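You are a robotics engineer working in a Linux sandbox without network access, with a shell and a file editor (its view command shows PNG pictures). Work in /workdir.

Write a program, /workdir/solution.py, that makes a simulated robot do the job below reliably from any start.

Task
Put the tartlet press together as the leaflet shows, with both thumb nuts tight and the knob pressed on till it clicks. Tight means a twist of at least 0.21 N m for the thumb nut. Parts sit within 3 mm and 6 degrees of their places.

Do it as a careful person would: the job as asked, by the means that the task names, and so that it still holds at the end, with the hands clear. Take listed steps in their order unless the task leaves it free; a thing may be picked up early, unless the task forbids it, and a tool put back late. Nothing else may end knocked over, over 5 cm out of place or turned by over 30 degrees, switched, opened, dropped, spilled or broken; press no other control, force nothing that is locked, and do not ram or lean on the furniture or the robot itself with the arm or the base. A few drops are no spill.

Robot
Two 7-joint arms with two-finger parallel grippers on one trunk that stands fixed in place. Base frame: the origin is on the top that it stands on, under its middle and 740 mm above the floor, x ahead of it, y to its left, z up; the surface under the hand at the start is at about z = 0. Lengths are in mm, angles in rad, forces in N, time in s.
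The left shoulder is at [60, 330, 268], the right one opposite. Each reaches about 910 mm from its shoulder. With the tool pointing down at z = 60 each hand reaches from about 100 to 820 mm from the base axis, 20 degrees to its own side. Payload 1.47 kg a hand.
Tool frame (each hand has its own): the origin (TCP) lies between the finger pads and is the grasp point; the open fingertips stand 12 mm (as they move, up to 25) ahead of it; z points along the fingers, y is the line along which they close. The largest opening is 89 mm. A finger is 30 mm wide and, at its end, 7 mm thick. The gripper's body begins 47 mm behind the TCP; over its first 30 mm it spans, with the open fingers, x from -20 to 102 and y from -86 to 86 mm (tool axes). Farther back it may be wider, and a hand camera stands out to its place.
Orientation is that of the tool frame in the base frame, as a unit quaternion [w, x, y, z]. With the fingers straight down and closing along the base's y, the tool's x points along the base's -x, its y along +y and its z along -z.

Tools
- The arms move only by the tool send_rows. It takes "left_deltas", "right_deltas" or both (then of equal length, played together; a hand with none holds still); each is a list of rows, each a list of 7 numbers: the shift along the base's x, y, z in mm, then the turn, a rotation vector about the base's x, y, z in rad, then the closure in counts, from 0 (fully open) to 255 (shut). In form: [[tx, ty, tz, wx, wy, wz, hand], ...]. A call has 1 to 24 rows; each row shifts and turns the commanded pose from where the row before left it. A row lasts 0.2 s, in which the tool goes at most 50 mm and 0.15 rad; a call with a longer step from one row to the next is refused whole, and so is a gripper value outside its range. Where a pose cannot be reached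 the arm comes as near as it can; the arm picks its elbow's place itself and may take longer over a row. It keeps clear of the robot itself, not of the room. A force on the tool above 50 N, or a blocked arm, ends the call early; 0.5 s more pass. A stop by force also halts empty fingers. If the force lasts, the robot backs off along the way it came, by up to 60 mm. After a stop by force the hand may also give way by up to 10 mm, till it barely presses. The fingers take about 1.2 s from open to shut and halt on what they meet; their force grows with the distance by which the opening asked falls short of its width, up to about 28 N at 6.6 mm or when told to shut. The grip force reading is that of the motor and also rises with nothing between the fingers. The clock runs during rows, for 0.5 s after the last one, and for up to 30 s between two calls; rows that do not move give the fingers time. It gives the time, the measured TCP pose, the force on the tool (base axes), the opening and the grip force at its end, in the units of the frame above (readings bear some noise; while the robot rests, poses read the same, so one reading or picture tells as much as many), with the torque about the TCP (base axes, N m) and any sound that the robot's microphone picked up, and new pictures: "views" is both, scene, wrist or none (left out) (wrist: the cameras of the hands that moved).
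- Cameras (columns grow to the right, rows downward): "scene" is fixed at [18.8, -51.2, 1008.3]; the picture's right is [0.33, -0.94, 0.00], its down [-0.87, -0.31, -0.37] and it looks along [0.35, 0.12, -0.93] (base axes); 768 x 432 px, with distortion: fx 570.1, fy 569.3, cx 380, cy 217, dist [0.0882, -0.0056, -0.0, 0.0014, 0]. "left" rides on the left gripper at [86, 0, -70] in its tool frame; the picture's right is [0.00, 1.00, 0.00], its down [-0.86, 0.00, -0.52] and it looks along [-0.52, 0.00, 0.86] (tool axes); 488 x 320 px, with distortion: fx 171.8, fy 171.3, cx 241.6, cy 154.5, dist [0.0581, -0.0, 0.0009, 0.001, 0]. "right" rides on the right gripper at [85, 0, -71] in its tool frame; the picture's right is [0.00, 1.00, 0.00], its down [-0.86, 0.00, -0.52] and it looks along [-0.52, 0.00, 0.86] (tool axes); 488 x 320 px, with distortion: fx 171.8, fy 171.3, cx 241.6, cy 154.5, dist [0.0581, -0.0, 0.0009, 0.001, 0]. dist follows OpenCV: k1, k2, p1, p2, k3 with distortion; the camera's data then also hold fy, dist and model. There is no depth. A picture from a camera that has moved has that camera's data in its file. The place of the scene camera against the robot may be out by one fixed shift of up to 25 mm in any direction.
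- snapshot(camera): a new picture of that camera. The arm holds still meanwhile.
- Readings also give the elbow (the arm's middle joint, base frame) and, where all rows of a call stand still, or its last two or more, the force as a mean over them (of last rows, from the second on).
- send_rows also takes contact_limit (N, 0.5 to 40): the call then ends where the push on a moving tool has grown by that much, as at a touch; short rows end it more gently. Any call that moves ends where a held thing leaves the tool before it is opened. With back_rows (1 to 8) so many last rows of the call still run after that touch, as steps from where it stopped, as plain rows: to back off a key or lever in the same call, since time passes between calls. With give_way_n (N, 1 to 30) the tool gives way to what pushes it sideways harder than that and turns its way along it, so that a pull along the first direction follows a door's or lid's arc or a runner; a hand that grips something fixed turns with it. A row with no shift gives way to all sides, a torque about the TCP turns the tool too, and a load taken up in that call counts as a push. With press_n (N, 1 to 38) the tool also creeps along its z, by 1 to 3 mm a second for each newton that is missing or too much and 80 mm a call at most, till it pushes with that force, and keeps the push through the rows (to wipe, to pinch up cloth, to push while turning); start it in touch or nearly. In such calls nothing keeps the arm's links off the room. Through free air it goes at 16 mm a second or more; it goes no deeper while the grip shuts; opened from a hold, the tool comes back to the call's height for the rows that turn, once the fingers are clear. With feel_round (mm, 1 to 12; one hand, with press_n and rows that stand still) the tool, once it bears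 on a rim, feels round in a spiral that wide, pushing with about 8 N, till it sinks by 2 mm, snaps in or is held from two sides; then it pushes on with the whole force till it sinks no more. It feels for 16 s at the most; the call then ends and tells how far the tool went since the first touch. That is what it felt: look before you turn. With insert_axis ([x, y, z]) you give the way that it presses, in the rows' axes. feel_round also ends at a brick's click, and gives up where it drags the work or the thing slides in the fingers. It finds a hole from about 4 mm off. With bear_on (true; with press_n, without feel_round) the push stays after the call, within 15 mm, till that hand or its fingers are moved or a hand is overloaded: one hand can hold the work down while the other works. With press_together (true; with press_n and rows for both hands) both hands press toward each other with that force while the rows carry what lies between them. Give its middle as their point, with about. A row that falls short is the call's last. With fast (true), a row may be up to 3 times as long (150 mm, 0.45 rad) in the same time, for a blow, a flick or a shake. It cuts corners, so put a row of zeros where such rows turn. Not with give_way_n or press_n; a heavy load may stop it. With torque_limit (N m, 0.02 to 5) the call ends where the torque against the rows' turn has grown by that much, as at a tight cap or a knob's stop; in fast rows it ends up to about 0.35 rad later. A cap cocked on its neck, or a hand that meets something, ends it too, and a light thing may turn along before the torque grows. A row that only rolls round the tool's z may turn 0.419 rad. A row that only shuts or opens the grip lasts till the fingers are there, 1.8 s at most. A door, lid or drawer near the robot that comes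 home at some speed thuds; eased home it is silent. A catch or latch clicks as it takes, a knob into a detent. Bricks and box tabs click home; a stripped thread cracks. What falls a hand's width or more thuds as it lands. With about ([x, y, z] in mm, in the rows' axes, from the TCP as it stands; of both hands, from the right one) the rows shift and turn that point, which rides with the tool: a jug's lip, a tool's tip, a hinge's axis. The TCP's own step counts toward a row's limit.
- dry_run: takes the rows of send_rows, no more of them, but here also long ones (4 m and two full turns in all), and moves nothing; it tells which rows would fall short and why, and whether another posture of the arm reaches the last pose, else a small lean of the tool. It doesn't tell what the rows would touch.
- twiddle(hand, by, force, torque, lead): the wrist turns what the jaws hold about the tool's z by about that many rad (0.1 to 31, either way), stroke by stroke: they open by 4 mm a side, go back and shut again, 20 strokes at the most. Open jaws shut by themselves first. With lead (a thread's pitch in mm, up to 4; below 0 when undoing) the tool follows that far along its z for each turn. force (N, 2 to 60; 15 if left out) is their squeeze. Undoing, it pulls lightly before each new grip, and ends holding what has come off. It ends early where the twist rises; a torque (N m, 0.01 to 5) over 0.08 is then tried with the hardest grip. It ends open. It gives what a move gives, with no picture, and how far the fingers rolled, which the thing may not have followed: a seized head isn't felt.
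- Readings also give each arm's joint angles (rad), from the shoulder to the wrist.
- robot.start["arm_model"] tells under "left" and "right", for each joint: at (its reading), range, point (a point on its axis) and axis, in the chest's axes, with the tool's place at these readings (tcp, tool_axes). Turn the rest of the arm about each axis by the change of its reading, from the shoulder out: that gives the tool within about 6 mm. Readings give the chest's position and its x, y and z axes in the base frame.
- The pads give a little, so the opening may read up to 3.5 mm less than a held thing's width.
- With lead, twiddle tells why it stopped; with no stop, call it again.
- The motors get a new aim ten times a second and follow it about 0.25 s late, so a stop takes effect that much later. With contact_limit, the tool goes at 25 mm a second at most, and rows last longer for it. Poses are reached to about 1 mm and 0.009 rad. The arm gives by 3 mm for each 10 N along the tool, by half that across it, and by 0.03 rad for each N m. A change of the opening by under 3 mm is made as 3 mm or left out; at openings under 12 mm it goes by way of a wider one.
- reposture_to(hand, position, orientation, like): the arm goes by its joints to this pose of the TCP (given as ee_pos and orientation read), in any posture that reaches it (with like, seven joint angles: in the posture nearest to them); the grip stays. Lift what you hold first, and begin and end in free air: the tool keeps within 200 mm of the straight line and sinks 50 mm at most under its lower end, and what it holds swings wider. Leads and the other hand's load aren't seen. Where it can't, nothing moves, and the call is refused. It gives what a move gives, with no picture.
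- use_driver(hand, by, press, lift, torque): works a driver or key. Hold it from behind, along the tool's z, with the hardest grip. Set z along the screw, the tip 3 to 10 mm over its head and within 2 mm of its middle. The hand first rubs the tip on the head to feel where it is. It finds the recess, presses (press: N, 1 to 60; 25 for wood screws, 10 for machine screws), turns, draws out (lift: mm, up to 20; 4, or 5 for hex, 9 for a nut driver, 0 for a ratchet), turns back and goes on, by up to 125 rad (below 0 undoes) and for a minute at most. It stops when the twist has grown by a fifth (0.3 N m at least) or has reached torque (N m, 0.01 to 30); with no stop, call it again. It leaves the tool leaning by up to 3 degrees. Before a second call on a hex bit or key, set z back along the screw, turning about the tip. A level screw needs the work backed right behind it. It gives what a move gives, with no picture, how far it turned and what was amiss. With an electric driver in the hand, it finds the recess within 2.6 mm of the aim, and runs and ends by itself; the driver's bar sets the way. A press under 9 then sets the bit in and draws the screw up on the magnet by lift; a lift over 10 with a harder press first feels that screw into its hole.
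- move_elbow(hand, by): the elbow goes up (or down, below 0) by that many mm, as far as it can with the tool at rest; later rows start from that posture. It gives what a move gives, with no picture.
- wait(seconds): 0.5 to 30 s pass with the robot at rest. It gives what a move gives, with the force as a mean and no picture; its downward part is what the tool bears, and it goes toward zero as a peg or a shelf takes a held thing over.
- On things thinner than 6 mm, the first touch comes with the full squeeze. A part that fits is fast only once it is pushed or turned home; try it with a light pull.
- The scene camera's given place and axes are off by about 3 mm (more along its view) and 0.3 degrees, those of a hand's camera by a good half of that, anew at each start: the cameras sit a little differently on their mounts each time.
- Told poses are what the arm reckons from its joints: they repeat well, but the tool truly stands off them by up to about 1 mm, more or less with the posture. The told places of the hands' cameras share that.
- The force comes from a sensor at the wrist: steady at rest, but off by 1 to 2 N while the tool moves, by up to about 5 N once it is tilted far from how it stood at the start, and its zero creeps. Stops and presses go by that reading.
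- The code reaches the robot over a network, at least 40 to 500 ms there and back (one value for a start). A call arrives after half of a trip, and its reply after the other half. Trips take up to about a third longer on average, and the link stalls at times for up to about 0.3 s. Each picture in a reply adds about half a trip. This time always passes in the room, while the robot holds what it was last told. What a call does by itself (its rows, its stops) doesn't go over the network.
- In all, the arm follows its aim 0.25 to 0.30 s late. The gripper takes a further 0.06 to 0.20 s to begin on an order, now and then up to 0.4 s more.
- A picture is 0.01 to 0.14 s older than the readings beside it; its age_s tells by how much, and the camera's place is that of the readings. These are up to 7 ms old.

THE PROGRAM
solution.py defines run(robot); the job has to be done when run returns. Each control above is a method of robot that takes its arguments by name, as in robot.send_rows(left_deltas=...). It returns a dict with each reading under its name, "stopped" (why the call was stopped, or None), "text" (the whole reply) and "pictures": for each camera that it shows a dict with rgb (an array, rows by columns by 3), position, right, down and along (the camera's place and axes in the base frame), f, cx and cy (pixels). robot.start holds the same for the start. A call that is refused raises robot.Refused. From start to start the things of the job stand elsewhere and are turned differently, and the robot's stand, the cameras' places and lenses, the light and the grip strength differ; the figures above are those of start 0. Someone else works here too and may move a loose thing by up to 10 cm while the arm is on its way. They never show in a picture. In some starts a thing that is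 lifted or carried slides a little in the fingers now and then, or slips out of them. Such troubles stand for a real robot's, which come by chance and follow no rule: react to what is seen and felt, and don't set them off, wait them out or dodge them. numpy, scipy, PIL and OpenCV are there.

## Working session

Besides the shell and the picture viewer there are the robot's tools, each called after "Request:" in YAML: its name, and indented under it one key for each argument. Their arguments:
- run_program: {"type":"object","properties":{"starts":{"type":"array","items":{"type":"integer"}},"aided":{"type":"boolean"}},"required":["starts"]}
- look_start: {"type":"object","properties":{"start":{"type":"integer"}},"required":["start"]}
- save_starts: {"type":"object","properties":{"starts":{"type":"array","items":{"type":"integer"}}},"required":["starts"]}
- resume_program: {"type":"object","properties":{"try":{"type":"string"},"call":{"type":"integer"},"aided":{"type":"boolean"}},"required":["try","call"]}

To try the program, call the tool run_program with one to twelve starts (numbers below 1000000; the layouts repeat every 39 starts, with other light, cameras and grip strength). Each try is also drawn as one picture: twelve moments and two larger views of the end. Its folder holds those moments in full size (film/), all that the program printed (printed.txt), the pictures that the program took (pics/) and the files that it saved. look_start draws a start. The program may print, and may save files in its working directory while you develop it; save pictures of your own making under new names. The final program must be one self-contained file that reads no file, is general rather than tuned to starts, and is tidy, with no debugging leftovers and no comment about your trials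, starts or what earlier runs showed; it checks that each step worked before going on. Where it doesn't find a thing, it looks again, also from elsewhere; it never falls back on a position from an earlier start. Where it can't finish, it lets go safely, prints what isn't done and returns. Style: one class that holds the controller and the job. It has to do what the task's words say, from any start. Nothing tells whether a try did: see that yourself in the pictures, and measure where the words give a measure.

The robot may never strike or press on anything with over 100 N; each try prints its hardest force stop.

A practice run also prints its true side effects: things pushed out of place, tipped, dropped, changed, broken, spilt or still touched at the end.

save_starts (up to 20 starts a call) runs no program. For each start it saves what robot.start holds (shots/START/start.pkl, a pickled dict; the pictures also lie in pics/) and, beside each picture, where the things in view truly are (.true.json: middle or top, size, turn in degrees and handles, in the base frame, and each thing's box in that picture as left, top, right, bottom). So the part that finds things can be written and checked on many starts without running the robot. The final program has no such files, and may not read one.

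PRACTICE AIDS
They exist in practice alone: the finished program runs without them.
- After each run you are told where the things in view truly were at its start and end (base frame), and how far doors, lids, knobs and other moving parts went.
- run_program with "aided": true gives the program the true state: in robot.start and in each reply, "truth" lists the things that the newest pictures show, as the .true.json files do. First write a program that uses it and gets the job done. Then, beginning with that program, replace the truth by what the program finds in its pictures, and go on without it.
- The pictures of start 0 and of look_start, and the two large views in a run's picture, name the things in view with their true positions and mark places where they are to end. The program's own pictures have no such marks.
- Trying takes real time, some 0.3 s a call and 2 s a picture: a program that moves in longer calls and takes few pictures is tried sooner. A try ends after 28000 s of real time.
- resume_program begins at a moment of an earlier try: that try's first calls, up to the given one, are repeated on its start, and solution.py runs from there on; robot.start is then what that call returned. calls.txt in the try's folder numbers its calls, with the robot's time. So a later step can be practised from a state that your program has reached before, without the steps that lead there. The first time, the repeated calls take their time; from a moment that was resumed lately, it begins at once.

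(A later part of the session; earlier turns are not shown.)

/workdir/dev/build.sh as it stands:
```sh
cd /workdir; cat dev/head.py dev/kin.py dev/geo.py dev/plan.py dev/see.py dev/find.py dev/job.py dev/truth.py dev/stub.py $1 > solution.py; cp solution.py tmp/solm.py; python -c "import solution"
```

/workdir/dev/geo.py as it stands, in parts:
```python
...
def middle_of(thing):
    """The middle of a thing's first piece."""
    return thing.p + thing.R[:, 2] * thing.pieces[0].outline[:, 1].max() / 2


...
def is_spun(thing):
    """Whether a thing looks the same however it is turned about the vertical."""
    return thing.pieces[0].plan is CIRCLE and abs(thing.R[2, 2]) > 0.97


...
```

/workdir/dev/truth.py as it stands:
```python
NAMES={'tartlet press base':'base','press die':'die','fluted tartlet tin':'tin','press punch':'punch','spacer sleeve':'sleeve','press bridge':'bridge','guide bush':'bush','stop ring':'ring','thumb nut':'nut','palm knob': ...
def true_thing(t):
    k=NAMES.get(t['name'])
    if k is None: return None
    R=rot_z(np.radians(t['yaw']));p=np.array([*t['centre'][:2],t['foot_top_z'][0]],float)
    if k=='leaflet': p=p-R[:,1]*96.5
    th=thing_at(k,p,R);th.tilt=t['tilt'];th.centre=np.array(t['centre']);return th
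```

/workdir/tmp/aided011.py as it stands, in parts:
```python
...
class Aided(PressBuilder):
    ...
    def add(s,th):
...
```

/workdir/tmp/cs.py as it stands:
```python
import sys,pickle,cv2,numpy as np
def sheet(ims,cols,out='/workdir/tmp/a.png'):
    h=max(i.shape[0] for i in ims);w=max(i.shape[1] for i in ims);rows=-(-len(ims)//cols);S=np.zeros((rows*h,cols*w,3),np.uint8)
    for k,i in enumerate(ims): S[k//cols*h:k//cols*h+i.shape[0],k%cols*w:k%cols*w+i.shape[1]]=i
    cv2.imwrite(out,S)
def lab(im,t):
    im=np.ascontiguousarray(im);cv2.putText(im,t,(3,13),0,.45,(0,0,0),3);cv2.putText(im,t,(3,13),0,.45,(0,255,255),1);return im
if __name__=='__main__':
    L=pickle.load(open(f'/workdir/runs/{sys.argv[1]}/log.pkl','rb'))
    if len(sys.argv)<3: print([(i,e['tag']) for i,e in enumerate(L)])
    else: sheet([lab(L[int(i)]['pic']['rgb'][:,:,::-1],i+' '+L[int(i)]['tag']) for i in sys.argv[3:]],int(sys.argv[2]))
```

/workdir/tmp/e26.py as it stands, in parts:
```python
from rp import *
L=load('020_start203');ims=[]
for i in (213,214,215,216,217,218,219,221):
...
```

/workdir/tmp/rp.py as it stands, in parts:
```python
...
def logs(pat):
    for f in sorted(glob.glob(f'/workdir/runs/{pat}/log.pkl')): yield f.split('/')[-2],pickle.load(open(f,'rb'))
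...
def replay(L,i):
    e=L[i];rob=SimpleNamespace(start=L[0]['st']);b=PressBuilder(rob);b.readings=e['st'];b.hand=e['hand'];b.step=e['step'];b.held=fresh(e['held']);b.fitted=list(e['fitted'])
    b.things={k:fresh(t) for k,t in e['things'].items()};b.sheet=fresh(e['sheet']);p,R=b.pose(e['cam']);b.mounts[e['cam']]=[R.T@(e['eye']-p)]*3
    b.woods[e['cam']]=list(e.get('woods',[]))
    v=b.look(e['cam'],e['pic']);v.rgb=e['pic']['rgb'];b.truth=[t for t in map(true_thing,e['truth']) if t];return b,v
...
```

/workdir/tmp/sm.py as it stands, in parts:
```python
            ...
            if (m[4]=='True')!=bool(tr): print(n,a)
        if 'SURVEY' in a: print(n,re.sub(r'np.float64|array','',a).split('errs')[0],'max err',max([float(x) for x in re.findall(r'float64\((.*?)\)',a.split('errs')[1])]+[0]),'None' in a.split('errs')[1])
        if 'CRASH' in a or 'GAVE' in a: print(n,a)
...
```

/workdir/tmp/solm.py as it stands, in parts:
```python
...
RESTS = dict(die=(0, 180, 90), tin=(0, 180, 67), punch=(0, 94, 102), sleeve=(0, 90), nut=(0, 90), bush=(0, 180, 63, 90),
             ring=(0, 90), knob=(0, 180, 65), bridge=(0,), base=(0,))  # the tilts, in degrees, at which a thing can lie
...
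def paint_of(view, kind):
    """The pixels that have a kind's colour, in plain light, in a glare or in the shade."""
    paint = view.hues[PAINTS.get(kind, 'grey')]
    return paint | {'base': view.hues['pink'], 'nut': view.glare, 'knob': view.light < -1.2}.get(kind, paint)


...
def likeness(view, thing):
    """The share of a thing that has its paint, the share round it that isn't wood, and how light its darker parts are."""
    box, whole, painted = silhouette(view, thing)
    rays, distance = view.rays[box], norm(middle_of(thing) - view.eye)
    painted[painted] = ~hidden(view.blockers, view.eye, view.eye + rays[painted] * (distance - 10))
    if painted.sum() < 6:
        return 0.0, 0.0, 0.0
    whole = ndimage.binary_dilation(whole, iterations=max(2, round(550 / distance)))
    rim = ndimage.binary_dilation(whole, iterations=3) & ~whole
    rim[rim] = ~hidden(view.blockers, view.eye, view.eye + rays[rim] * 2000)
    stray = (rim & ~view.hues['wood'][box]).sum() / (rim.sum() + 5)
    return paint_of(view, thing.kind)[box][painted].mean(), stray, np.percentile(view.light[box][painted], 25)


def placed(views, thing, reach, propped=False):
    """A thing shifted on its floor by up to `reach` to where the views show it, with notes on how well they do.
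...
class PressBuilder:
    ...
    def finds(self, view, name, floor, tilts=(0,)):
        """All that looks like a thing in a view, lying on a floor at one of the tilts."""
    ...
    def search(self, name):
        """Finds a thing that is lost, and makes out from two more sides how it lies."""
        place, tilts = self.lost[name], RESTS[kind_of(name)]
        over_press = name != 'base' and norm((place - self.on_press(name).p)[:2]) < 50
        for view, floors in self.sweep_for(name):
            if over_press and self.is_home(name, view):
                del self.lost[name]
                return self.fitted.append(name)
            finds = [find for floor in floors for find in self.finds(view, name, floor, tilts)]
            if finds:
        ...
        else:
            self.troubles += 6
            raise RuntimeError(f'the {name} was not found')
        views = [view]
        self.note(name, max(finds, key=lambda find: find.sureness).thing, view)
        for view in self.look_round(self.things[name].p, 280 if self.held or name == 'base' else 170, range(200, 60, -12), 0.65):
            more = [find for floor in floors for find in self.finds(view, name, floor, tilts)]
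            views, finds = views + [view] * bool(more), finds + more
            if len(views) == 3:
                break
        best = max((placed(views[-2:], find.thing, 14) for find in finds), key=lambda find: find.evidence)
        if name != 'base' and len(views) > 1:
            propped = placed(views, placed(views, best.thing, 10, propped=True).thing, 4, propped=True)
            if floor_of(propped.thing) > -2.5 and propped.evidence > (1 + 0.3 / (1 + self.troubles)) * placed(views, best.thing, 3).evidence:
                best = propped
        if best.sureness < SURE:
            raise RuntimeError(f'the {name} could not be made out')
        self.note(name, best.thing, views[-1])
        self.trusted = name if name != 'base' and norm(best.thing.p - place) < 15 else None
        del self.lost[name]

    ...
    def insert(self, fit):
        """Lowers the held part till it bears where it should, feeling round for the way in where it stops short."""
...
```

View /workdir/tmp/a.png

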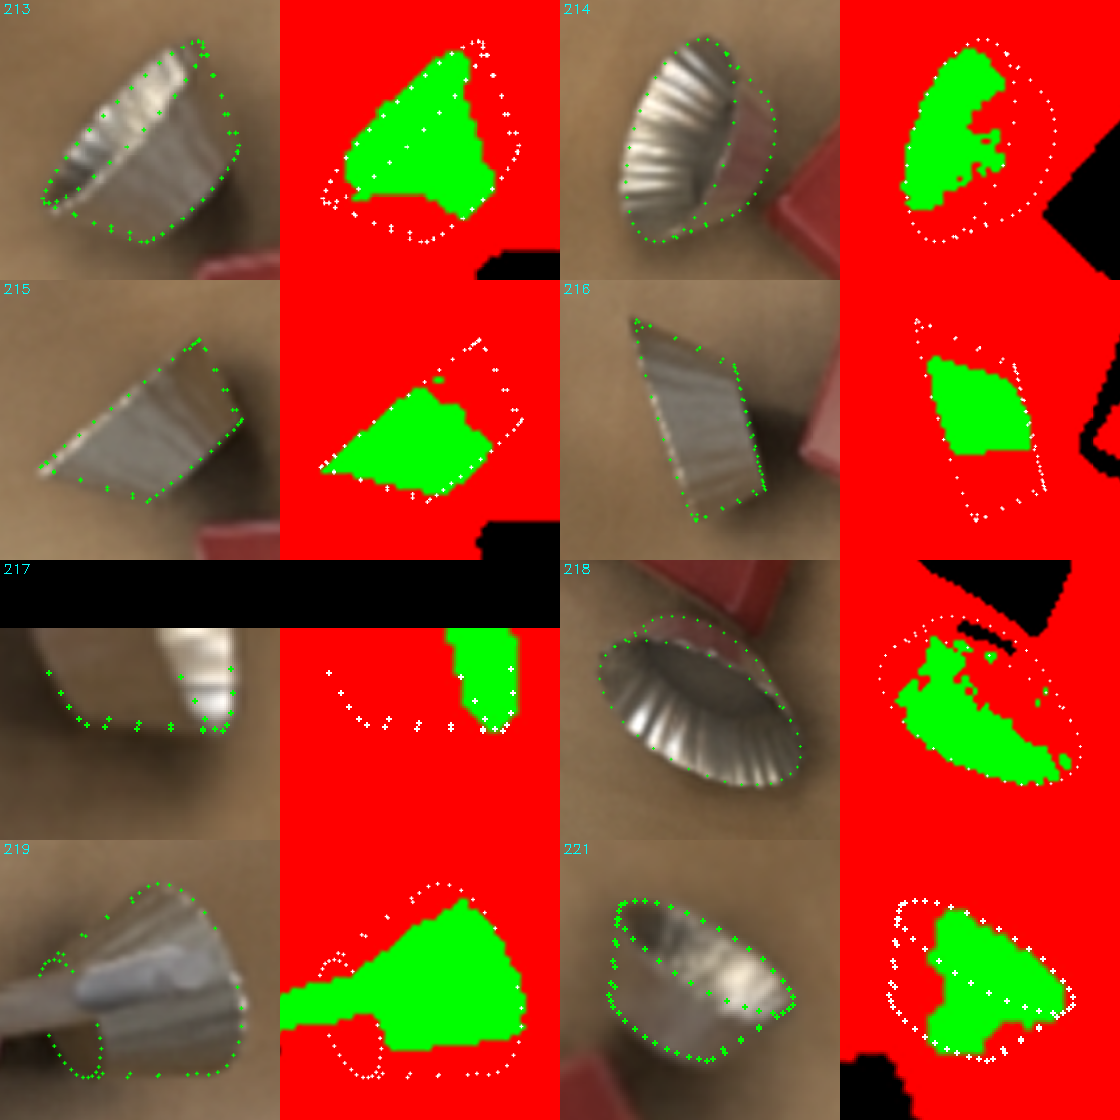

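```bash
cd /workdir && cat > tmp/p5.py <<'E'
import sys;sys.path.insert(0,'tmp');from ed import *
sub(f,"""    return paint_of(view, thing.kind)[box][painted].mean(), stray, np.percentile(view.light[box][painted], 25)
""","""    most = 0.6 if thing.kind == 'tin' and not is_spun(thing) else 1  # the rest of a tin on its side mirrors the table
    return min(paint_of(view, thing.kind)[box][painted].mean() / most, 1), stray, np.percentile(view.light[box][painted], 25)
""")
sub(j,"            if len(views) == 3:\n                break\n        best = max((placed(views[-2:], find.thing, 14) for find in finds), key=lambda find: find.evidence)",
"            if len(views) == 4:\n                break\n        views = views[-3:]\n        best = max((placed(views, find.thing, 14) for find in finds), key=lambda find: find.evidence)")
sub(j,"makes out from two more sides","makes out from three more sides")
sub(j,"* placed(views, best.thing, 3).evidence:","* best.evidence:")
E
python tmp/p5.py && sh dev/build.sh && cat > tmp/e27.py <<'E'
from rp import *
tl=lambda t:round(np.degrees(np.arccos(np.clip(t.R[2,2],-1,1))))
kind=sys.argv[2];seen=set()
for n,L in logs(sys.argv[1]):
    for i in range(2,len(L)-1):
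        if all(L[k]['tag'].endswith('search') for k in(i-2,i-1,i)) and (not L[i+1]['tag'].endswith('search') or (n,i) in(('020_start203',215),('020_start203',218))) and L[i]['step']==kind and not L[i]['held']:
            T=[t for t in map(true_thing,L[i]['truth']) if t and t.kind==kind]
            if not T or (n,tuple(T[0].centre),i//12) in seen: continue
            seen.add((n,tuple(T[0].centre),i//12));V=[];F=[]
            for k in (i-2,i-1,i):
                b,v=replay(L,k);m=b.finds(v,kind,0,RESTS[kind]);F+=m;V+=[v]*bool(m)
            best={}
            for x in F:
                x=placed(V,x.thing,14);best[tl(x.thing)]=max(best.get(tl(x.thing),(0,)),(round(x.evidence,1),round(x.sureness,2),round(norm(middle_of(x.thing)-T[0].centre))))
            w=max(best,key=best.get,default=None);print(n[:3],n[9:],i,'true',T[0].tilt,'OK ' if w is not None and abs(w-T[0].tilt)<20 else 'BAD',len(V),best,flush=True)
E
(python tmp/e27.py '0[12][04-9]*' tin > tmp/o1.txt &  python tmp/e27.py '0[12][04-9]*' knob > tmp/o2.txt; wait); cat tmp/o1.txt tmp/o2.txt | sed 's/np.float64//g' | tr -d '()' | cut -c1-130
```

```text
014 0 18 true 0 OK  3 {0: 5.7, 0.5, 2, 67: 2.6, 0.28, 12}
014 0 28 true 0 OK  3 {0: 5.3, 0.49, 2, 180: 2.5, 0.31, 5, 67: 2.7, 0.32, 15}
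014 0 38 true 0 OK  3 {0: 5.5, 0.5, 2, 180: 2.6, 0.3, 3}
014 0 48 true 0 OK  3 {0: 5.7, 0.49, 2, 180: 3.9, 0.33, 5, 67: 3.6, 0.34, 16}
014 0 60 true 0 OK  3 {0: 5.1, 0.47, 2, 180: 3.3, 0.33, 4, 67: 2.7, 0.3, 13}
014 0 76 true 0 OK  3 {0: 5.6, 0.5, 2, 180: 3.6, 0.34, 4, 67: 2.8, 0.26, 12}
014 22 26 true 0 OK  3 {0: 6.7, 0.52, 1, 180: 5.4, 0.37, 3, 67: 4.2, 0.36, 14}
014 22 38 true 0 OK  3 {0: 6.8, 0.52, 1, 180: 5.1, 0.37, 2, 67: 4.0, 0.34, 12}
014 22 50 true 0 OK  3 {0: 7.0, 0.53, 2, 67: 4.2, 0.35, 12}
014 22 62 true 0 OK  3 {0: 6.5, 0.52, 1, 180: 4.7, 0.36, 3, 67: 4.3, 0.37, 12}
014 22 74 true 0 OK  3 {0: 6.5, 0.51, 1, 180: 5.3, 0.37, 2, 67: 4.2, 0.36, 13}
014 22 86 true 0 OK  3 {0: 6.7, 0.52, 1, 180: 5.4, 0.38, 2, 67: 3.8, 0.34, 12}
015 22 20 true 0 OK  3 {0: 7.3, 0.55, 2, 67: 3.4, 0.31, 11}
015 8 20 true 0 OK  3 {0: 7.0, 0.54, 1, 180: 2.8, 0.3, 11, 67: 4.7, 0.41, 10}
016 43 85 true 180 OK  3 {180: 6.9, 0.51, 1}
016 43 104 true 180 OK  2 {180: 5.3, 0.51, 0}
016 43 115 true 180 OK  2 {180: 4.9, 0.49, 1}
016 43 128 true 180 OK  2 {180: 5.3, 0.5, 1}
016 43 137 true 180 OK  3 {180: 5.9, 0.48, 1, 67: 0.0, 0.27, 15}
016 45 109 true 0 OK  3 {0: 10.7, 0.66, 1, 180: 4.4, 0.36, 1, 67: 5.1, 0.39, 12}
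016 49 126 true 0 OK  3 {0: 6.4, 0.51, 1, 180: 3.1, 0.33, 1, 67: 2.1, 0.3, 14}
016 52 131 true 0 OK  3 {0: 6.7, 0.55, 0, 180: 3.9, 0.35, 2, 67: 3.7, 0.34, 12}
016 56 46 true 180 OK  1 {180: 4.9, 0.57, 0}
016 56 66 true 180 OK  2 {180: 8.7, 0.6, 1, 67: 0.0, 0.28, 11}
016 56 92 true 180 OK  3 {180: 9.2, 0.55, 1, 67: 0.0, 0.27, 11}
016 56 112 true 180 OK  2 {180: 6.7, 0.54, 0}
017 83 27 true 0 OK  3 {0: 8.1, 0.58, 2, 67: 4.0, 0.37, 11}
020 200 16 true 0 OK  3 {0: 6.9, 0.55, 1, 180: 3.4, 0.34, 2, 67: 2.6, 0.31, 11}
020 203 193 true 0 OK  3 {0: 5.0, 0.42, 3, 180: 2.9, 0.33, 6, 67: 3.6, 0.36, 10}
020 203 200 true 0 OK  3 {0: 7.3, 0.52, 1, 180: 4.7, 0.37, 2, 67: 5.0, 0.39, 12}
020 203 215 true 67 OK  3 {67: 6.6, 0.48, 1}
020 203 218 true 67 OK  1 {67: 4.6, 0.52, 2}
020 209 235 true 0 BAD 2 {67: 4.3, 0.47, 14}
020 212 41 true 0 OK  3 {0: 7.9, 0.59, 1, 180: 3.4, 0.36, 2, 67: 3.2, 0.31, 11}
020 215 67 true 0 OK  3 {180: 1.9, 0.3, 3, 67: 4.2, 0.43, 11, 0: 5.5, 0.43, 1}
020 215 75 true 180 OK  3 {180: 6.9, 0.53, 2, 67: 0.0, 0.31, 11}
020 215 93 true 180 OK  3 {180: 7.1, 0.53, 2, 67: 0.8, 0.35, 12}
020 215 99 true 180 OK  3 {180: 6.5, 0.51, 1, 67: 0.3, 0.36, 11}
020 215 105 true 180 OK  3 {180: 7.1, 0.53, 1, 67: 0.7, 0.36, 11}
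020 218 69 true 0 OK  3 {0: 7.0, 0.55, 1, 180: 3.1, 0.33, 4, 67: 3.0, 0.32, 11}
020 221 56 true 0 OK  3 {0: 7.8, 0.56, 1, 180: 3.5, 0.31, 11, 67: 3.3, 0.32, 12}
015 9 83 true 0 OK  3 {0: 9.1, 0.65, 2, 180: 4.4, 0.42, 2, 65: 6.2, 0.53, 2}
015 9 89 true 0 OK  3 {0: 9.2, 0.65, 2, 180: 5.5, 0.46, 3, 65: 7.2, 0.56, 3}
015 9 100 true 0 OK  3 {0: 9.0, 0.64, 2, 180: 5.0, 0.44, 4, 65: 6.7, 0.54, 3}
016 40 66 true 180 OK  3 {0: 6.6, 0.53, 1, 180: 11.1, 0.62, 1, 65: 8.5, 0.63, 1}
016 40 75 true 68 OK  3 {0: 5.8, 0.49, 2, 180: 4.9, 0.41, 2, 65: 8.4, 0.62, 2}
016 40 83 true 0 OK  3 {0: 10.4, 0.72, 2, 180: 5.0, 0.44, 3, 65: 6.8, 0.56, 2}
016 43 158 true 0 OK  3 {0: 8.6, 0.62, 1, 180: 4.5, 0.41, 2, 65: 6.5, 0.53, 1}
016 49 239 true 145 BAD 0 {}
016 52 190 true 65 OK  3 {0: 5.2, 0.48, 2, 180: 4.9, 0.42, 2, 65: 8.2, 0.62, 1}
016 52 198 true 0 OK  3 {0: 9.7, 0.69, 1, 180: 5.2, 0.45, 1, 65: 6.2, 0.54, 2}
016 56 162 true 65 OK  3 {0: 6.4, 0.5, 2, 180: 5.7, 0.43, 2, 65: 9.2, 0.64, 1}
016 56 170 true 0 OK  3 {0: 10.6, 0.72, 1, 180: 5.1, 0.43, 2, 65: 7.1, 0.56, 1}
017 9 89 true 0 OK  3 {0: 8.7, 0.64, 2, 180: 3.7, 0.39, 1, 65: 6.5, 0.54, 1}
020 200 128 true 65 OK  3 {0: 5.5, 0.47, 4, 65: 9.8, 0.67, 1, 180: 6.0, 0.45, 1}
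020 203 176 true 65 BAD 0 {}
020 206 165 true 65 BAD 0 {}
020 209 102 true 151 BAD 1 {65: 2.6, 0.44, 8}
020 209 113 true 151 BAD 2 {0: 3.7, 0.4, 9, 180: 5.2, 0.38, 11, 65: 3.5, 0.36, 10}
020 209 127 true 151 BAD 2 {180: 6.7, 0.45, 11, 65: 4.4, 0.41, 11}
020 209 137 true 152 BAD 2 {180: 4.7, 0.41, 8, 65: 4.1, 0.43, 7}
020 212 54 true 65 OK  3 {0: 5.5, 0.47, 2, 180: 4.9, 0.4, 1, 65: 8.7, 0.62, 1}
020 212 62 true 0 OK  3 {0: 10.0, 0.71, 1, 180: 4.5, 0.43, 2, 65: 6.0, 0.53, 1}
020 218 124 true 180 OK  3 {0: 7.8, 0.59, 3, 180: 9.3, 0.56, 1, 65: 8.0, 0.59, 1}
020 218 164 true 65 BAD 0 {}
020 221 149 true 65 OK  3 {0: 5.5, 0.48, 2, 180: 5.4, 0.42, 2, 65: 8.1, 0.6, 1}
020 221 157 true 0 OK  3 {0: 9.7, 0.69, 1, 180: 6.9, 0.51, 3, 65: 8.4, 0.6, 2}
```

```bash
cd /workdir; ls; ls dev tmp | head -100; cat dev/build.sh; wc -l dev/*.py
```

```text
dev
pics
runs
shots
solution.py
start0
tmp
dev:
build.sh
camlib.py
find.py
geo.py
head.py
job.py
job0.py
kin.py
kin0.py
mock.py
ov.py
plan.py
see.py
show.sh
stub.py
stub0.py
truth.py
x_drop.py
xbase.py

tmp:
K.pkl
a.png
aided008.py
aided011.py
aided019.py
allt.pkl
b.png
col.py
cs.py
d1.py
d10.py
d11.py
d12.py
d13.py
d14.py
d15.py
d16.py
d17.py
d18.py
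d19.py
d2.py
d20.py
d21.py
d22.py
d3.py
d4.py
d5.py
d6.py
d7.py
d8.py
d9.py
data.py
dbg.py
e1.py
e10.py
e11.py
e12.py
e13.py
e14.py
e15.py
e16.py
e17.py
e18.py
e19.py
e2.py
e20.py
e21.out
e21.py
e22.py
e23.py
e24.py
e25.py
e26.py
e27.py
e3.py
e4.py
e5.py
e6.py
e7.py
e8.py
e9.py
ed.py
feas.py
feas2.py
k.py
leaf0.png
lf.py
lib.py
m1.txt
m2.txt
map.png
map.py
mast.py
mock.txt
mounts.pkl
noroute31.pkl
noroute9.pkl
o1.pkl
cd /workdir; cat dev/head.py dev/kin.py dev/geo.py dev/plan.py dev/see.py dev/find.py dev/job.py dev/truth.py dev/stub.py $1 > solution.py; cp solution.py tmp/solm.py; python -c "import solution"
    22 dev/camlib.py
   145 dev/find.py
   195 dev/geo.py
    12 dev/head.py
   836 dev/job.py
   514 dev/job0.py
   107 dev/kin.py
    32 dev/kin0.py
    65 dev/mock.py
    26 dev/ov.py
   100 dev/plan.py
   130 dev/see.py
    85 dev/stub.py
   110 dev/stub0.py
     7 dev/truth.py
    50 dev/x_drop.py
    32 dev/xbase.py
  2468 total
```

```bash
cd /workdir; cat dev/job.py
```

```text
# The job

SLEEVES = ('sleeve 1', 'sleeve 2')
STEPS = ('die', 'tin', 'punch', *SLEEVES, 'bridge', 'nut 1', 'nut 2', 'bush', 'ring', 'knob')
SOUGHT = ('base', *(name for name in STEPS if name not in SLEEVES), *SLEEVES)  # what is found first can't be taken for a sleeve
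FITS = {  # width at the grip, height of the fingertips on the part, of its foot where it first meets the press and when home
    kind: SimpleNamespace(width=width, tip=tip, entry=entry, home=home) for kind, (width, tip, entry, home) in dict(
        die=(58, 9, 28, 21), tin=(54, 14.5, 46, 33), punch=(10, 72, 56, 35), sleeve=(19.4, 52, 134, 21),
        bridge=(34, 2.5, 153, 101), nut=(28.4, 2.5, 134, 117), bush=(30, 13.5, 153, 105), ring=(24, 2.5, 153, 128.5),
        knob=(42, 14, 153, 139)).items()}
ASIDES = dict(bridge=(0, 20, -20, 36, -36), punch=(0, -26, 15), sleeve=(0, -18, -34))  # where else a long part may be taken
PARKED = np.array([0, -0.3, 0, 0.6, 0, 0.9, 0])
LEANS = (-0.62, 1.1)  # how far a hand can lean near the table
CAMERA = np.array([85.0, 0.0, -70.0])  # about where a hand's camera sits, in the tool frame
MIDDLE = np.array([320.0, 0.0, 0.0])  # of the room that both hands work in
OPEN = 88.8
RACK_TOP = 12.0
NUT_TWIST = 0.3
SURE = 0.35


def kind_of(name):
    return name.split()[0]


def tool_for(held, p, R):
    """The tool pose that brings a held part to the pose (p, R)."""
    axes = R @ held.R.T
    return p - axes @ held.p, axes


def above(floor, p, R, width):
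    """Tool positions, raised where the fingertips would touch the floor."""
    lowest = p[:, 2] + R[:, 2, 2] * fingertip(width) - 15 * np.abs(R[:, 2, 0])
    return p + np.maximum(floor + 2.5 - lowest, 0)[:, None] * UP


def grasp_poses(part, yaw, lean):
    """Tool poses that have a part's axis between the pads."""
    fit, R = FITS[part.kind], pointing_down(yaw, lean)
    pad = np.c_[-np.clip(20 * lean, -8, 8), 0 * lean, np.full(len(lean), fingertip(fit.width) - 4)]
    return above(floor_of(part), part.p + part.R[:, 2] * (fit.tip + 4) - apply(R, pad), R, fit.width), R


def gripped(part, p, R):
    """A part in the frame of the tool at (p, R), once the pads have squared it up, unless they take it askew."""
    axis = R.T @ part.R[:, 2]
    if abs(axis[1]) > 0.4:
        return thing_at(part.kind, R.T @ (part.p - p), R.T @ part.R)
    return thing_at(part.kind, R.T @ (part.p - p) * (1, 0, 1), rot_y(np.arctan2(axis[0], axis[2])))


def plain_hold(kind):
    """A part in the frame of a tool that has taken it straight from above."""
    part = thing_at(kind, (0, 0, 0))
    (p,), (R,) = grasp_poses(part, np.zeros(1), np.zeros(1))
    return gripped(part, p, R)


def lean_for(held):
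    """The lean of the hand at which a held part is upright."""
    return wrap(np.pi - np.arctan2(held.R[0, 2], held.R[2, 2]))


def opening_for(kind):
    return max(FITS[kind].width + 18, 36)


def has_moved(thing, before, by):
    return norm(thing.p - before.p) > by or norm(thing.R - before.R) > by / 60


class PressBuilder:
    """Finds the parts, plans the arms' moves round them and fits one part after the other."""

    def __init__(self, robot):
        self.robot, self.readings = robot, robot.start
        self.random = np.random.default_rng(0)
        self.hand, self.step, self.troubles = 'left', STEPS[0], 0
        self.way = UP  # out of the hand's last approach, for each mm of height
        self.closure = {hand: 0 for hand in SIDE}
        self.mounts = {hand: [] for hand in SIDE}  # measures of where each camera sits on its hand
        self.woods = {hand: [] for hand in SIDE}  # measures of the table's hue in each camera
        self.things = {}  # what stands on the table, by name
        self.lost = {}  # where each thing that has to be searched for was last
        self.trusted = None  # a part that was found again just where it had seemed to be missing
        self.tried = []  # the approaches made in this step
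        self.fitted = []  # the names of the parts on the press
        self.fast = set()  # the nuts that are tight and the knob once it has clicked
        self.held, self.width = None, 0.0  # the part in the fingers, in the tool frame, and their opening on it
        self.misses = 0  # how often it has not gone in
        self.sheet = None  # the front of the leaflet
        self.votes = np.zeros(TABLE.shape[:2])  # of all views, on where there is wood
        self.bare = self.votes > 0  # the largest patch of it
        self.overviews = []  # the views in which the things were first sought
        self.unseen = []  # a solid that stands for all that hasn't been found yet
        arms = [arm_balls(hand, self.reading('joint angles', hand), hand_balls(OPEN)) for hand in SIDE]
        self.room_at_start = np.vstack([np.c_[centres, radii] for centres, radii, _ in arms] + [(*p, 190) for p in SHOULDER.values()])
        self.dead_ends = set()  # a part's name with a hand that found no way to its place
        self.clicked = self.slid = False

    # Moving

    def reading(self, name, hand=None):
        return np.array(self.readings[f'{hand or self.hand}_{name}'], float)

    def pose(self, hand=None):
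        w, x, y, z = self.reading('orientation', hand)
        return self.reading('ee_pos', hand), Rotation.from_quat([x, y, z, w]).as_matrix()

    def command(self, control, **arguments):
        """Calls a control of the robot and tells whether it ended at a limit that was asked for."""
        self.readings = control(**arguments)
        stopped = self.readings['stopped'] or ''
        self.clicked |= 'snap' in str(self.readings.get('heard'))
        if self.held and ('left the tool' in stopped or self.reading('gripper_width') < self.width - 3):
            self.held = None
            self.lost[self.step] = self.pose()[0]
            raise RuntimeError('the part slipped out of the fingers')
        if stopped and 'asked' not in stopped and 'feel_round' not in arguments:
            raise RuntimeError(stopped)
        return bool(stopped)

    def rows(self, count, shift=(0, 0, 0), turn=(0, 0, 0), **options):
        """Sends `count` like rows; tells whether a limit ended them."""
        row = [*map(float, shift), *map(float, turn), self.closure[self.hand]]
        for done in range(0, count, 24):
            if self.command(self.robot.send_rows, **{f'{self.hand}_deltas': [row] * min(24, count - done)}, **options):
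                return True
        return False

    def move(self, p, R=None, step=40.0, **options):
        """Takes the tool straight to a pose; tells whether a limit ended the move."""
        here, axes = self.pose()
        turn = np.zeros(3) if R is None else Rotation.from_matrix(R @ axes.T).as_rotvec()
        count = int(max(1, np.ceil(norm(p - here) / step), np.ceil(norm(turn) / 0.12)))
        return self.rows(count, (p - here) / count, turn / count, **options)

    def settle(self, p, R):
        """Takes the tool to a pose and corrects what it falls short by."""
        for _ in range(3):
            self.move(p, R, step=25)
            here, axes = self.pose()
            if norm(here - p) < 0.45 and norm(axes - R) < 0.009:
                break
        if norm(here - p) > 2.5:
            raise RuntimeError('the arm fell short of its aim')

    def lower_to(self, p, R=None):
        """Lowers the hand to a pose, or nearly if it touches something there; gives the height that it stays above."""
        if not self.move(p, R, step=5, contact_limit=4):
            return 0
        short = self.pose()[0][2] - p[2]
        if short > 5:
            raise RuntimeError('the fingers met something on their way down')
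        return short + 1

    def rise(self, height):
        """Lifts the TCP to a height by the way that it came down, gently at first."""
        distance = height - self.pose()[0][2]
        if distance > 1:
            steps = np.diff(np.minimum([0, 4, 12, *range(30, int(distance) + 36, 35)], distance))
            rows = [[*map(float, step * self.way), 0, 0, 0, self.closure[self.hand]] for step in steps if step > 0]
            self.command(self.robot.send_rows, **{f'{self.hand}_deltas': rows})

    def get_clear(self):
        """Lifts the hand off its work, as far as there is room."""
        (p, R), opening = self.pose(), self.reading('gripper_width')
        heights = np.arange(0, 131, 10)
        room = clearances(np.tile(p, (14, 1)), R[None], opening, TRUNK, np.outer(heights, self.way))
        self.rise(min(p[2] + heights[room >= min(room[0], 5)].max(), 240))

    def grip(self, opening):
        self.closure[self.hand] = int(np.clip(round((OPEN - opening) / 0.35), 0, 255))
        self.rows(1)

    def let_go(self):
        self.held = None
        self.grip(self.width + 11)

    # The room as it is known

    def on_press(self, name, height=None, base=None):
        """A part as it sits on the press, or with its foot at another height."""
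        base, kind = base or self.things['base'], kind_of(name)
        x = {'1': POST_X, '2': -POST_X}.get(name[-1], 0)
        return thing_at(kind, base.p + base.R @ (x, 0, FITS[kind].home if height is None else height), base.R)

    def whole(self, thing):
        """A thing with all that is fitted to it."""
        return joined(thing, [self.on_press(name, base=thing) for name in self.fitted]) if thing.kind == 'base' else thing

    def in_hand(self):
        """The held part in the base frame."""
        p, R = self.pose()
        return thing_at(self.held.kind, p + R @ self.held.p, R @ self.held.R)

    def scenery(self, *without):
        """The solids of all that stands on the table, but for the things named."""
        things = [thing for name, thing in self.things.items() if name not in without]
        things += [self.on_press(name) for name in self.fitted if name not in without and 'base' not in without]
        solids = [s for thing in things for s in solids_of(thing)] + [plate_of(thing) for thing in things if thing.kind == 'base']
        return solids + ([leaflet_behind(self.sheet)] if self.sheet else [])

    def tool_balls(self, hand):
        balls = hand_balls(self.reading('gripper_width', hand))
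        return np.vstack([balls, balls_of(self.held)]) if self.held and hand == self.hand else balls

    def arm_solids(self, hand, q):
        centres, radii, _ = arm_balls(hand, q, self.tool_balls(hand))
        return [solid(c, (r, r, r), rounded=3, pad=BODY_MARGIN) for c, r in zip(centres, radii) if r > 12]

    def obstacles(self, hand, without=None, other_parked=False):
        """All that an arm has to keep clear of, but for the part named."""
        other, solids = OTHER[hand], TRUNK + self.fence() + self.unseen + self.scenery(without)
        if other_parked:
            return solids + [pillar(*SHOULDER[other][:2], 60, 220, 900, BODY_MARGIN)]
        return solids + self.arm_solids(other, self.reading('joint angles', other))

    def fence(self):
        """Solids that hold whatever stands round the table, and the wall.

        That is behind the leaflet, beyond the table's wood and clear of the arms as they started."""
        table = np.vstack([TABLE[self.bare], *SHOULDER.values()])
        sides = rot_z(np.radians(cv2.minAreaRect(np.float32(table[:, :2]))[2]) + YAWS[::6])
        walls = rot_z(heading(self.sheet.R[:, 1]) + np.linspace(-0.44, 0.44, 7) if self.sheet else YAWS)

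        def edge(axes):
            return np.percentile(table @ axes[:, 0], 99)

        return ([slab_beyond(edge(axes) + 140, axes, 300, below=True) for axes in sides]
                + [slab_beyond(max(edge(axes), (self.room_at_start @ (*axes[:, 0], 1)).max() - 10), axes, 1600) for axes in walls])

    def free_spots(self, radius):
        """Bare places on the table, those in easy reach of both arms first."""
        spots = TABLE[::4, ::4][ndimage.distance_transform_edt(self.bare)[::4, ::4] * CELL > 0.6 * radius]
        spots = spots[gaps(self.obstacles(self.hand, other_parked=True), spots + 20 * UP, radius) > 0]
        return spots[np.argsort(norm(spots - MIDDLE, axis=1) + self.random.uniform(0, 40 + 40 * self.troubles, len(spots)))]

    # Getting the arms about

    def route(self, hand, goal, **limits):
        return route(hand, self.reading('joint angles', hand), goal, self.tool_balls(hand), self.obstacles(hand), self.random, **limits)

    def travel(self, hand, goal):
        """Takes an arm to a posture by a clear way; tells whether there was one."""
        for piece in (1.1, 0.6, 0.3):
            q = self.reading('joint angles', hand)
            path = self.route(hand, goal, tries=250, headroom=120) or self.route(hand, goal)
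            if path is None:
                return False
            stops = [stop for a, b in zip([q] + path, path)
                     for stop in np.linspace(a, b, int((np.abs(b - a) * (1, 1, 1, 1, 1, 1, 0.35)).max() / piece) + 2)[1:]]
            try:
                if all(self.reposture(hand, stop) for stop in stops):
                    return True
            except self.robot.Refused:
                continue
        return False

    def reposture(self, hand, q):
        p, R = link_frames(hand, q)[7]
        self.command(self.robot.reposture_to, hand=hand, position=p.tolist(), like=q.tolist(),
                     orientation=np.roll(Rotation.from_matrix(R).as_quat(), 1).tolist())
        return np.abs(self.reading('joint angles', hand) - q).max() < 0.35

    def park(self, hand, plans=()):
        """Stands an arm upright, out of the way of the other arm's best plan; tells whether it could."""
        q, solids = self.reading('joint angles', hand), self.obstacles(hand)
        goals = np.tile(PARKED, (29, 1))
        goals[:, 0], goals[:, 6] = np.linspace(-2.8, 2.8, 29), np.clip(q[6], -2.5, 2.5)
        goals = np.vstack([goals, q]) if self.pose(hand)[0][2] > 950 else goals
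        if plans:
            plan = min(plans, key=lambda plan: plan.cost)
            solids += [s for posture in (plan.q, plan.top) for s in self.arm_solids(plan.hand, posture)]
        gap = arm_clearance(hand, goals, self.tool_balls(hand), solids)
        cost = np.abs(goals - q).max(1) + np.abs(goals[:, 0] - q[0]) - np.minimum(gap, 50) / 6
        return any((goal == q).all() or self.travel(hand, goal) for goal in goals[np.argsort(cost)[:4]])

    def go_to_start_of(self, plans):
        """Goes to the upper end of the best of a hand's approaches that can be got to; gives that approach, or None."""
        if not plans or not self.park(OTHER[plans[0].hand], plans):
            return None
        self.hand = hand = plans[0].hand
        self.way = UP
        tops, q = np.array([plan.top for plan in plans]), self.reading('joint angles')
        gap = arm_clearance(hand, tops, self.tool_balls(hand), self.obstacles(hand))
        cost = np.array([plan.cost for plan in plans]) + norm((tops - q) * JOINT_SWEEP, axis=1) / 700 + 10 * (gap < 0)
        cost += [3 * sum(norm(plan.p - old.p) < 8 and norm(plan.R - old.R) < 0.7 for old in self.tried) for plan in plans]
< truncated lines 292-525 >
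...n_for(gripped(part, plan.p, plan.R))
                plan.cost += 15 * abs(lean - np.clip(lean, *LEANS)) + 2 * abs(plan.R[2, 0]) + abs(aside) / 6 + up
                plans.append(plan)
        return plans

    def fit_plans(self, hand, name, held):
        """Approaches for bringing a part home on the press."""
        fit, home = FITS[held.kind], self.on_press(name)
        turns = home.R @ rot_z(np.array([0, np.pi])) if held.kind == 'bridge' else rot_z(YAWS)
        solids = self.obstacles(hand, name, other_parked=True)
        least = max(fit.entry + 18, 150) - fit.home
        plans = approaches(hand, *tool_for(held, home.p, turns), fit.width + 11, solids, least, least + 40)
        if held.kind == 'nut' and plans:
            spans = free_turn(hand, np.array([plan.q for plan in plans]), home.p, fit.width + 11, solids, -1)
            for plan, span in zip(plans, spans):
                plan.cost += 8 / (span + 0.4)
            plans = [plan for plan, span in zip(plans, spans) if span > 0.7]
        return plans

    def ways_to_fit(self, name):
        """The approaches of each hand that can fit a part; a hand that has found no way before is the last choice."""
        fits = {hand: self.fit_plans(hand, name, plain_hold(kind_of(name))) for hand in SIDE}
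        fits = {hand: plans for hand, plans in fits.items() if plans}
        if not fits:
            raise RuntimeError('no hand reaches its place on the press')
        return {hand: plans for hand, plans in fits.items() if (name, hand) not in self.dead_ends} or fits

    def ways_to_take(self, name):
        """Sets of grasps for a part, the best first: those from which a hand can go on to fit it, then any."""
        part, direct = self.things[name], []
        for hand, fits in self.ways_to_fit(name).items() if is_upright(part) else ():
            direct.append(self.grasp_plans(hand, name, part))
            for plan in direct[-1]:
                plan.cost += min(norm((plan.top - fit.top) * JOINT_SWEEP) / 700 + fit.cost for fit in fits)
        yield from self.by_cost(direct)
        some, all_leans = (-0.58, -0.3, 0, 0.3, 0.6, 0.95), np.linspace(-0.7, 1.1, 13)
        for leans, least, slant in ((some, 70, 0), (all_leans, 70, 1), (all_leans, 25, 0)):
            yield from self.by_cost(self.grasp_plans(hand, name, part, leans, least, slant) for hand in SIDE)
            if leans is some and not is_spun(part) and part.kind not in ASIDES:
                yield from self.by_cost(self.grasp_plans(hand, name, part, leans, least, askew=True) for hand in SIDE)

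    # Handling the parts

    def take(self, name):
        """Takes a part off the table, looking at it again on the way down."""
        planned, fit = self.things[name], FITS[kind_of(name)]
        plan = next(filter(None, map(self.go_to_start_of, self.ways_to_take(name))), None)
        if not plan:
            self.lost[name] = planned.p
            raise RuntimeError('no hand reaches the part')
        self.grip(opening_for(planned.kind))

        def grasp(height=0):
            part = self.things[name]
            turn = part.R @ planned.R.T
            return part.p + turn @ (plan.p + height * plan.way - planned.p), turn @ plan.R

        view = self.look()
        self.take_stock(view, but=name)
        self.check(name, view, planned)
        if clearances(*(a[None] for a in grasp()), opening_for(planned.kind), self.scenery(name), plan.rise * plan.way) < -1.5:
            raise RuntimeError('something is in the way of the hand')
        for _ in range(4):
            before = self.things[name]
            self.settle(*grasp(min(45, plan.rise)))
            self.check(name, self.look(), planned)
            if not has_moved(self.things[name], before, 3):
                break
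        self.settle(*grasp(min(45, plan.rise)))
        short = self.lower_to(*grasp())
        self.check(name, self.look(), planned)
        self.settle(*grasp(short))
        self.grip(fit.width - 4.5 if name == 'tin' and is_upright(planned) else 0)
        self.width, self.misses = self.reading('gripper_width'), 0
        if not (fit.width - 3.5 < self.width < fit.width + 4 if is_upright(planned) else self.width > 6):
            self.grip(opening_for(planned.kind))
            self.lost[name] = planned.p
            raise RuntimeError('the fingers did not close on the part')
        self.held = gripped(self.things.pop(name), *self.pose())
        self.rise(plan.p[2] + plan.rise)

    def set_down(self, name):
        """Sets the held part down, as upright as can be, on a free spot from where a hand can take it to the press."""
        self.look()
        kind, lean = self.held.kind, lean_for(self.held)
        leans = np.unique(np.clip(lean, *np.outer(LEANS, (1, 1.15, 1.3, 1.45))))
        axes, solids = pointing_down(*(a.ravel() for a in np.meshgrid(YAWS, leans))), self.obstacles(self.hand, other_parked=True)
        hands = [hand for hand in SIDE if self.fit_plans(hand, name, plain_hold(kind)) and (name, hand) not in self.dead_ends]

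        def poses(spot, R):
            feet = np.array([resting(thing_at(kind, spot, tilt), 0).p for tilt in R @ self.held.R])
            return above(0, feet - R @ self.held.p, R, self.width)

        for spot in self.free_spots(110 if kind == 'bridge' else 70)[:40]:
            plans = approaches(self.hand, poses(spot, axes), axes, self.width + 11, solids, 70, 150)
            for plan in plans:
                plan.cost += 15 * abs(np.arctan2(plan.R[2, 0], -plan.R[2, 2]) - lean)
            if plans and (not hands or any(self.grasp_plans(hand, name, thing_at(kind, spot)) for hand in hands)):
                plan = self.go_to_start_of(plans)
                if plan:
                    break
        else:
            raise RuntimeError('there is no free spot for the part')
        self.look()
        p, = poses(spot, plan.R[None])
        self.move(p + 16 * UP, plan.R)
        self.move(p - 10 * UP, step=2, contact_limit=3)
        part = self.in_hand()
        self.things[name] = thing_at(kind, part.p * (1, 1, 0), rot_z(heading(part.R[:, 0])))
        if not is_upright(part) or abs(lean) > 0.7 or self.misses:
            self.lost[name] = part.p
            self.troubles += 1
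        self.let_go()
        self.rise(plan.p[2] + plan.rise)

    def fit(self, name):
        """Brings the held part to its place on the press and lets it go; sets it down if it can't be fitted as it is held."""
        fit, planned = FITS[self.held.kind], self.things['base']
        if self.held.R[2, 2] > -0.98 or self.misses > 1:
            return self.set_down(name)
        plan = self.go_to_start_of(self.fit_plans(self.hand, name, self.held))
        if not plan:
            self.dead_ends.add((name, self.hand))
            return self.set_down(name)
        axes = planned.R.T @ plan.R @ self.held.R

        def pose_at(height):
            return tool_for(self.held, self.on_press(name, height).p, self.things['base'].R @ axes)

        self.check('base', self.look(), planned)
        self.move(*pose_at(fit.entry + 9))
        self.check('base', self.look(), planned)
        self.settle(*pose_at(fit.entry + 5))
        self.insert(fit)
        if name == 'die':
            self.make_room()
        self.fitted.append(name)
        if self.held.kind != 'nut':
            self.let_go()
        self.fasten(name)
        self.rise(plan.p[2] + plan.rise)

    def insert(self, fit):
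        """Lowers the held part till it bears where it should, feeling round for the way in where it stops short."""
        kind, down = self.held.kind, dict(press_n=6, insert_axis=[0, 0, -1])
        end = POST_TOP - 2 if kind == 'nut' else fit.home
        # Where the part has slid up in the fingers, they bear first and it drops the rest of the way.
        drop = 0 if kind in ('nut', 'knob') else max(plain_hold(kind).p[2] - self.held.p[2], 0)
        self.move(self.pose()[0] - (self.in_hand().p[2] - max(min(fit.entry, POST_TOP) - 9, end - 6)) * UP, step=2.5, contact_limit=4)

        def short():
            return self.in_hand().p[2] - drop - end

        for _ in range(8):
            before = short()
            if before < (5 if kind == 'knob' else 3.2):
                return
            self.rows(int(min(before + drop, 70) / 3) + 3, give_way_n=2, **down)
            if short() > before - 1:
                self.rows(2, feel_round=5, **down)
                if short() > before - 1:
                    break
        if short() > 9:  # less than that, with no way further in, is a part that has slid out in the fingers
            self.misses += 1
            raise RuntimeError('the part does not go in')

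    def make_room(self):
        """Slides the press a little, by the die in its seat, if a post is too near a column for a hand to work there."""
        base, start = self.things['base'], self.pose()[0]
        away = min(((self.on_press(post).p - shoulder) * (1, 1, 0) for post in SLEEVES for shoulder in SHOULDER.values()), key=norm)
        if norm(away) > 155 or self.slid:
            return
        others = np.vstack([balls_of(thing) for thing in self.things.values() if thing is not base])
        for shift in 46 * rot_z(np.array([0, 0.25, -0.25, 0.5, -0.5, 0.75, -0.75])) @ away / norm(away):
            if gaps(solids_of(thing_at('base', base.p + shift, base.R)), others[:, :3], others[:, 3]).min() > 4:
                self.slid = True
                for _ in range(2):
                    self.move(start + shift, step=3)
                base.p += (self.pose()[0] - start) * (1, 1, 0)
                return

    def fasten(self, name):
        if name == 'knob':
            self.press_knob()
        elif kind_of(name) == 'nut':
            self.screw_down(name)

    def fasten_again(self, name):
        """Goes back to a nut or to the knob, which is on the press but not yet fast."""
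        planned = self.things['base']
        plan = next(filter(None, map(self.go_to_start_of, self.by_cost(self.ways_to_fit(name).values()))), None)
        if not plan:
            raise RuntimeError('no hand finds a way to the press')
        self.grip(FITS[kind_of(name)].width + 11)
        self.check('base', self.look(), planned)
        p = plan.p + self.on_press(name).p - self.on_press(name, base=planned).p
        self.settle(p + 32 * UP, plan.R)
        if name != 'knob':
            self.lower_to(p + 3 * UP)
            self.grip(0)
            if self.reading('gripper_width') < FITS['nut'].width - 4:
                self.fitted.remove(name)
                self.lost[name] = p
                raise RuntimeError('the nut is not on its post')
        self.fasten(name)
        self.rise(plan.p[2] + plan.rise)

    def screw_down(self, name):
        """Turns the nut that is in the fingers, stroke by stroke, till it stands a firm twist; ends with them open."""
        home, solids, opening = self.on_press(name).p, self.obstacles(self.hand, name), FITS['nut'].width + 10
        low = home + UP * (plain_hold('nut').p[2] + 3)
        self.held, turned = None, 0

        def swing(way, **options):
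            angle = max(free_turn(self.hand, self.reading('joint angles')[None], home, opening, solids, way)[0], 0.1)
            count = int(np.ceil(angle / (0.4 if norm(self.pose()[1][:2, 2]) < 0.02 else 0.145) - 1e-6))
            return angle, self.rows(count, turn=way * UP * angle / count, **options)

        try:
            while turned < 75:
                if self.rows(5, turn=-UP * 0.02, torque_limit=NUT_TWIST):
                    return self.fast.add(name)
                angle, tight = swing(-1, torque_limit=NUT_TWIST, press_n=4, insert_axis=[0, 0, -1])
                if tight and self.rows(5, turn=-UP * 0.02, torque_limit=NUT_TWIST):
                    return self.fast.add(name)
                turned += max(angle, 0.9)
                self.grip(opening)
                swing(1)
                self.move(low, pointing_down(heading(self.pose()[1][:, 1]) + np.pi / 2), step=8)
                self.grip(0)
            raise RuntimeError('the nut does not get tight')
        finally:
            self.grip(opening)

    def press_knob(self):
        """Pushes on the knob with the shut fingers, harder and harder till it clicks."""
        top = self.on_press('knob', FITS['knob'].home + 35 + fingertip(0)).p
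        self.rise(top[2] + 18)
        self.grip(0)
        self.move(top + UP * 12)
        self.move(top - UP * 4, step=2, contact_limit=4)
        for force in (12, 18, 24, 30, 36):
            self.rows(4, press_n=force)
            if self.clicked:
                return self.fast.add('knob')
        raise RuntimeError('the knob does not click')

    # The steps

    def advance(self, name):
        """Does the next thing toward fitting a part; tells whether it is seen to be done."""
        if self.unseen:
            self.survey()
        elif self.lost:
            self.search('base' if 'base' in self.lost else name)
        elif self.held:
            self.fit(name)
        elif name not in self.fitted:
            self.take(name)
        elif kind_of(name) in ('nut', 'knob') and name not in self.fast:
            self.fasten_again(name)
        else:
            view = self.look()
            self.check('base', view, self.things['base'])
            if self.is_home(name, view):
                return True
            self.fitted.remove(name)
            self.lost[name] = self.on_press(name).p
        return False

    def do_step(self, name):
        self.step, self.troubles, self.tried, clear = name, 0, [], True
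        for _ in range(70):
            try:
                if not clear:
                    clear = True
                    self.get_clear()
                if self.advance(name):
                    return
            except (RuntimeError, self.robot.Refused) as trouble:
                print(f'{name}: {trouble}')
                self.troubles, clear = self.troubles + 1, False
                if self.troubles > 20:
                    break
        raise RuntimeError(f'the {name} could not be fitted')

    def withdraw(self):
        """Sets down what is still held and takes the hand away."""
        for _ in range(3):
            try:
                self.get_clear()
                if self.held:
                    self.set_down(self.step)
                self.park(self.hand)
                return
            except (RuntimeError, self.robot.Refused) as trouble:
                print(f'Withdrawing: {trouble}')
        if self.held:
            self.move(self.pose()[0] * (1, 1, 0), step=5, contact_limit=4)
            self.let_go()
            self.get_clear()

    def run(self):
        done = 0
        try:
            self.look_from_start()
            for name in STEPS:
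                self.do_step(name)
                done += 1
        except (RuntimeError, self.robot.Refused) as trouble:
            print(f'Stopped: {trouble}. Not done: {", ".join(STEPS[done:])}.')
        self.withdraw()
```

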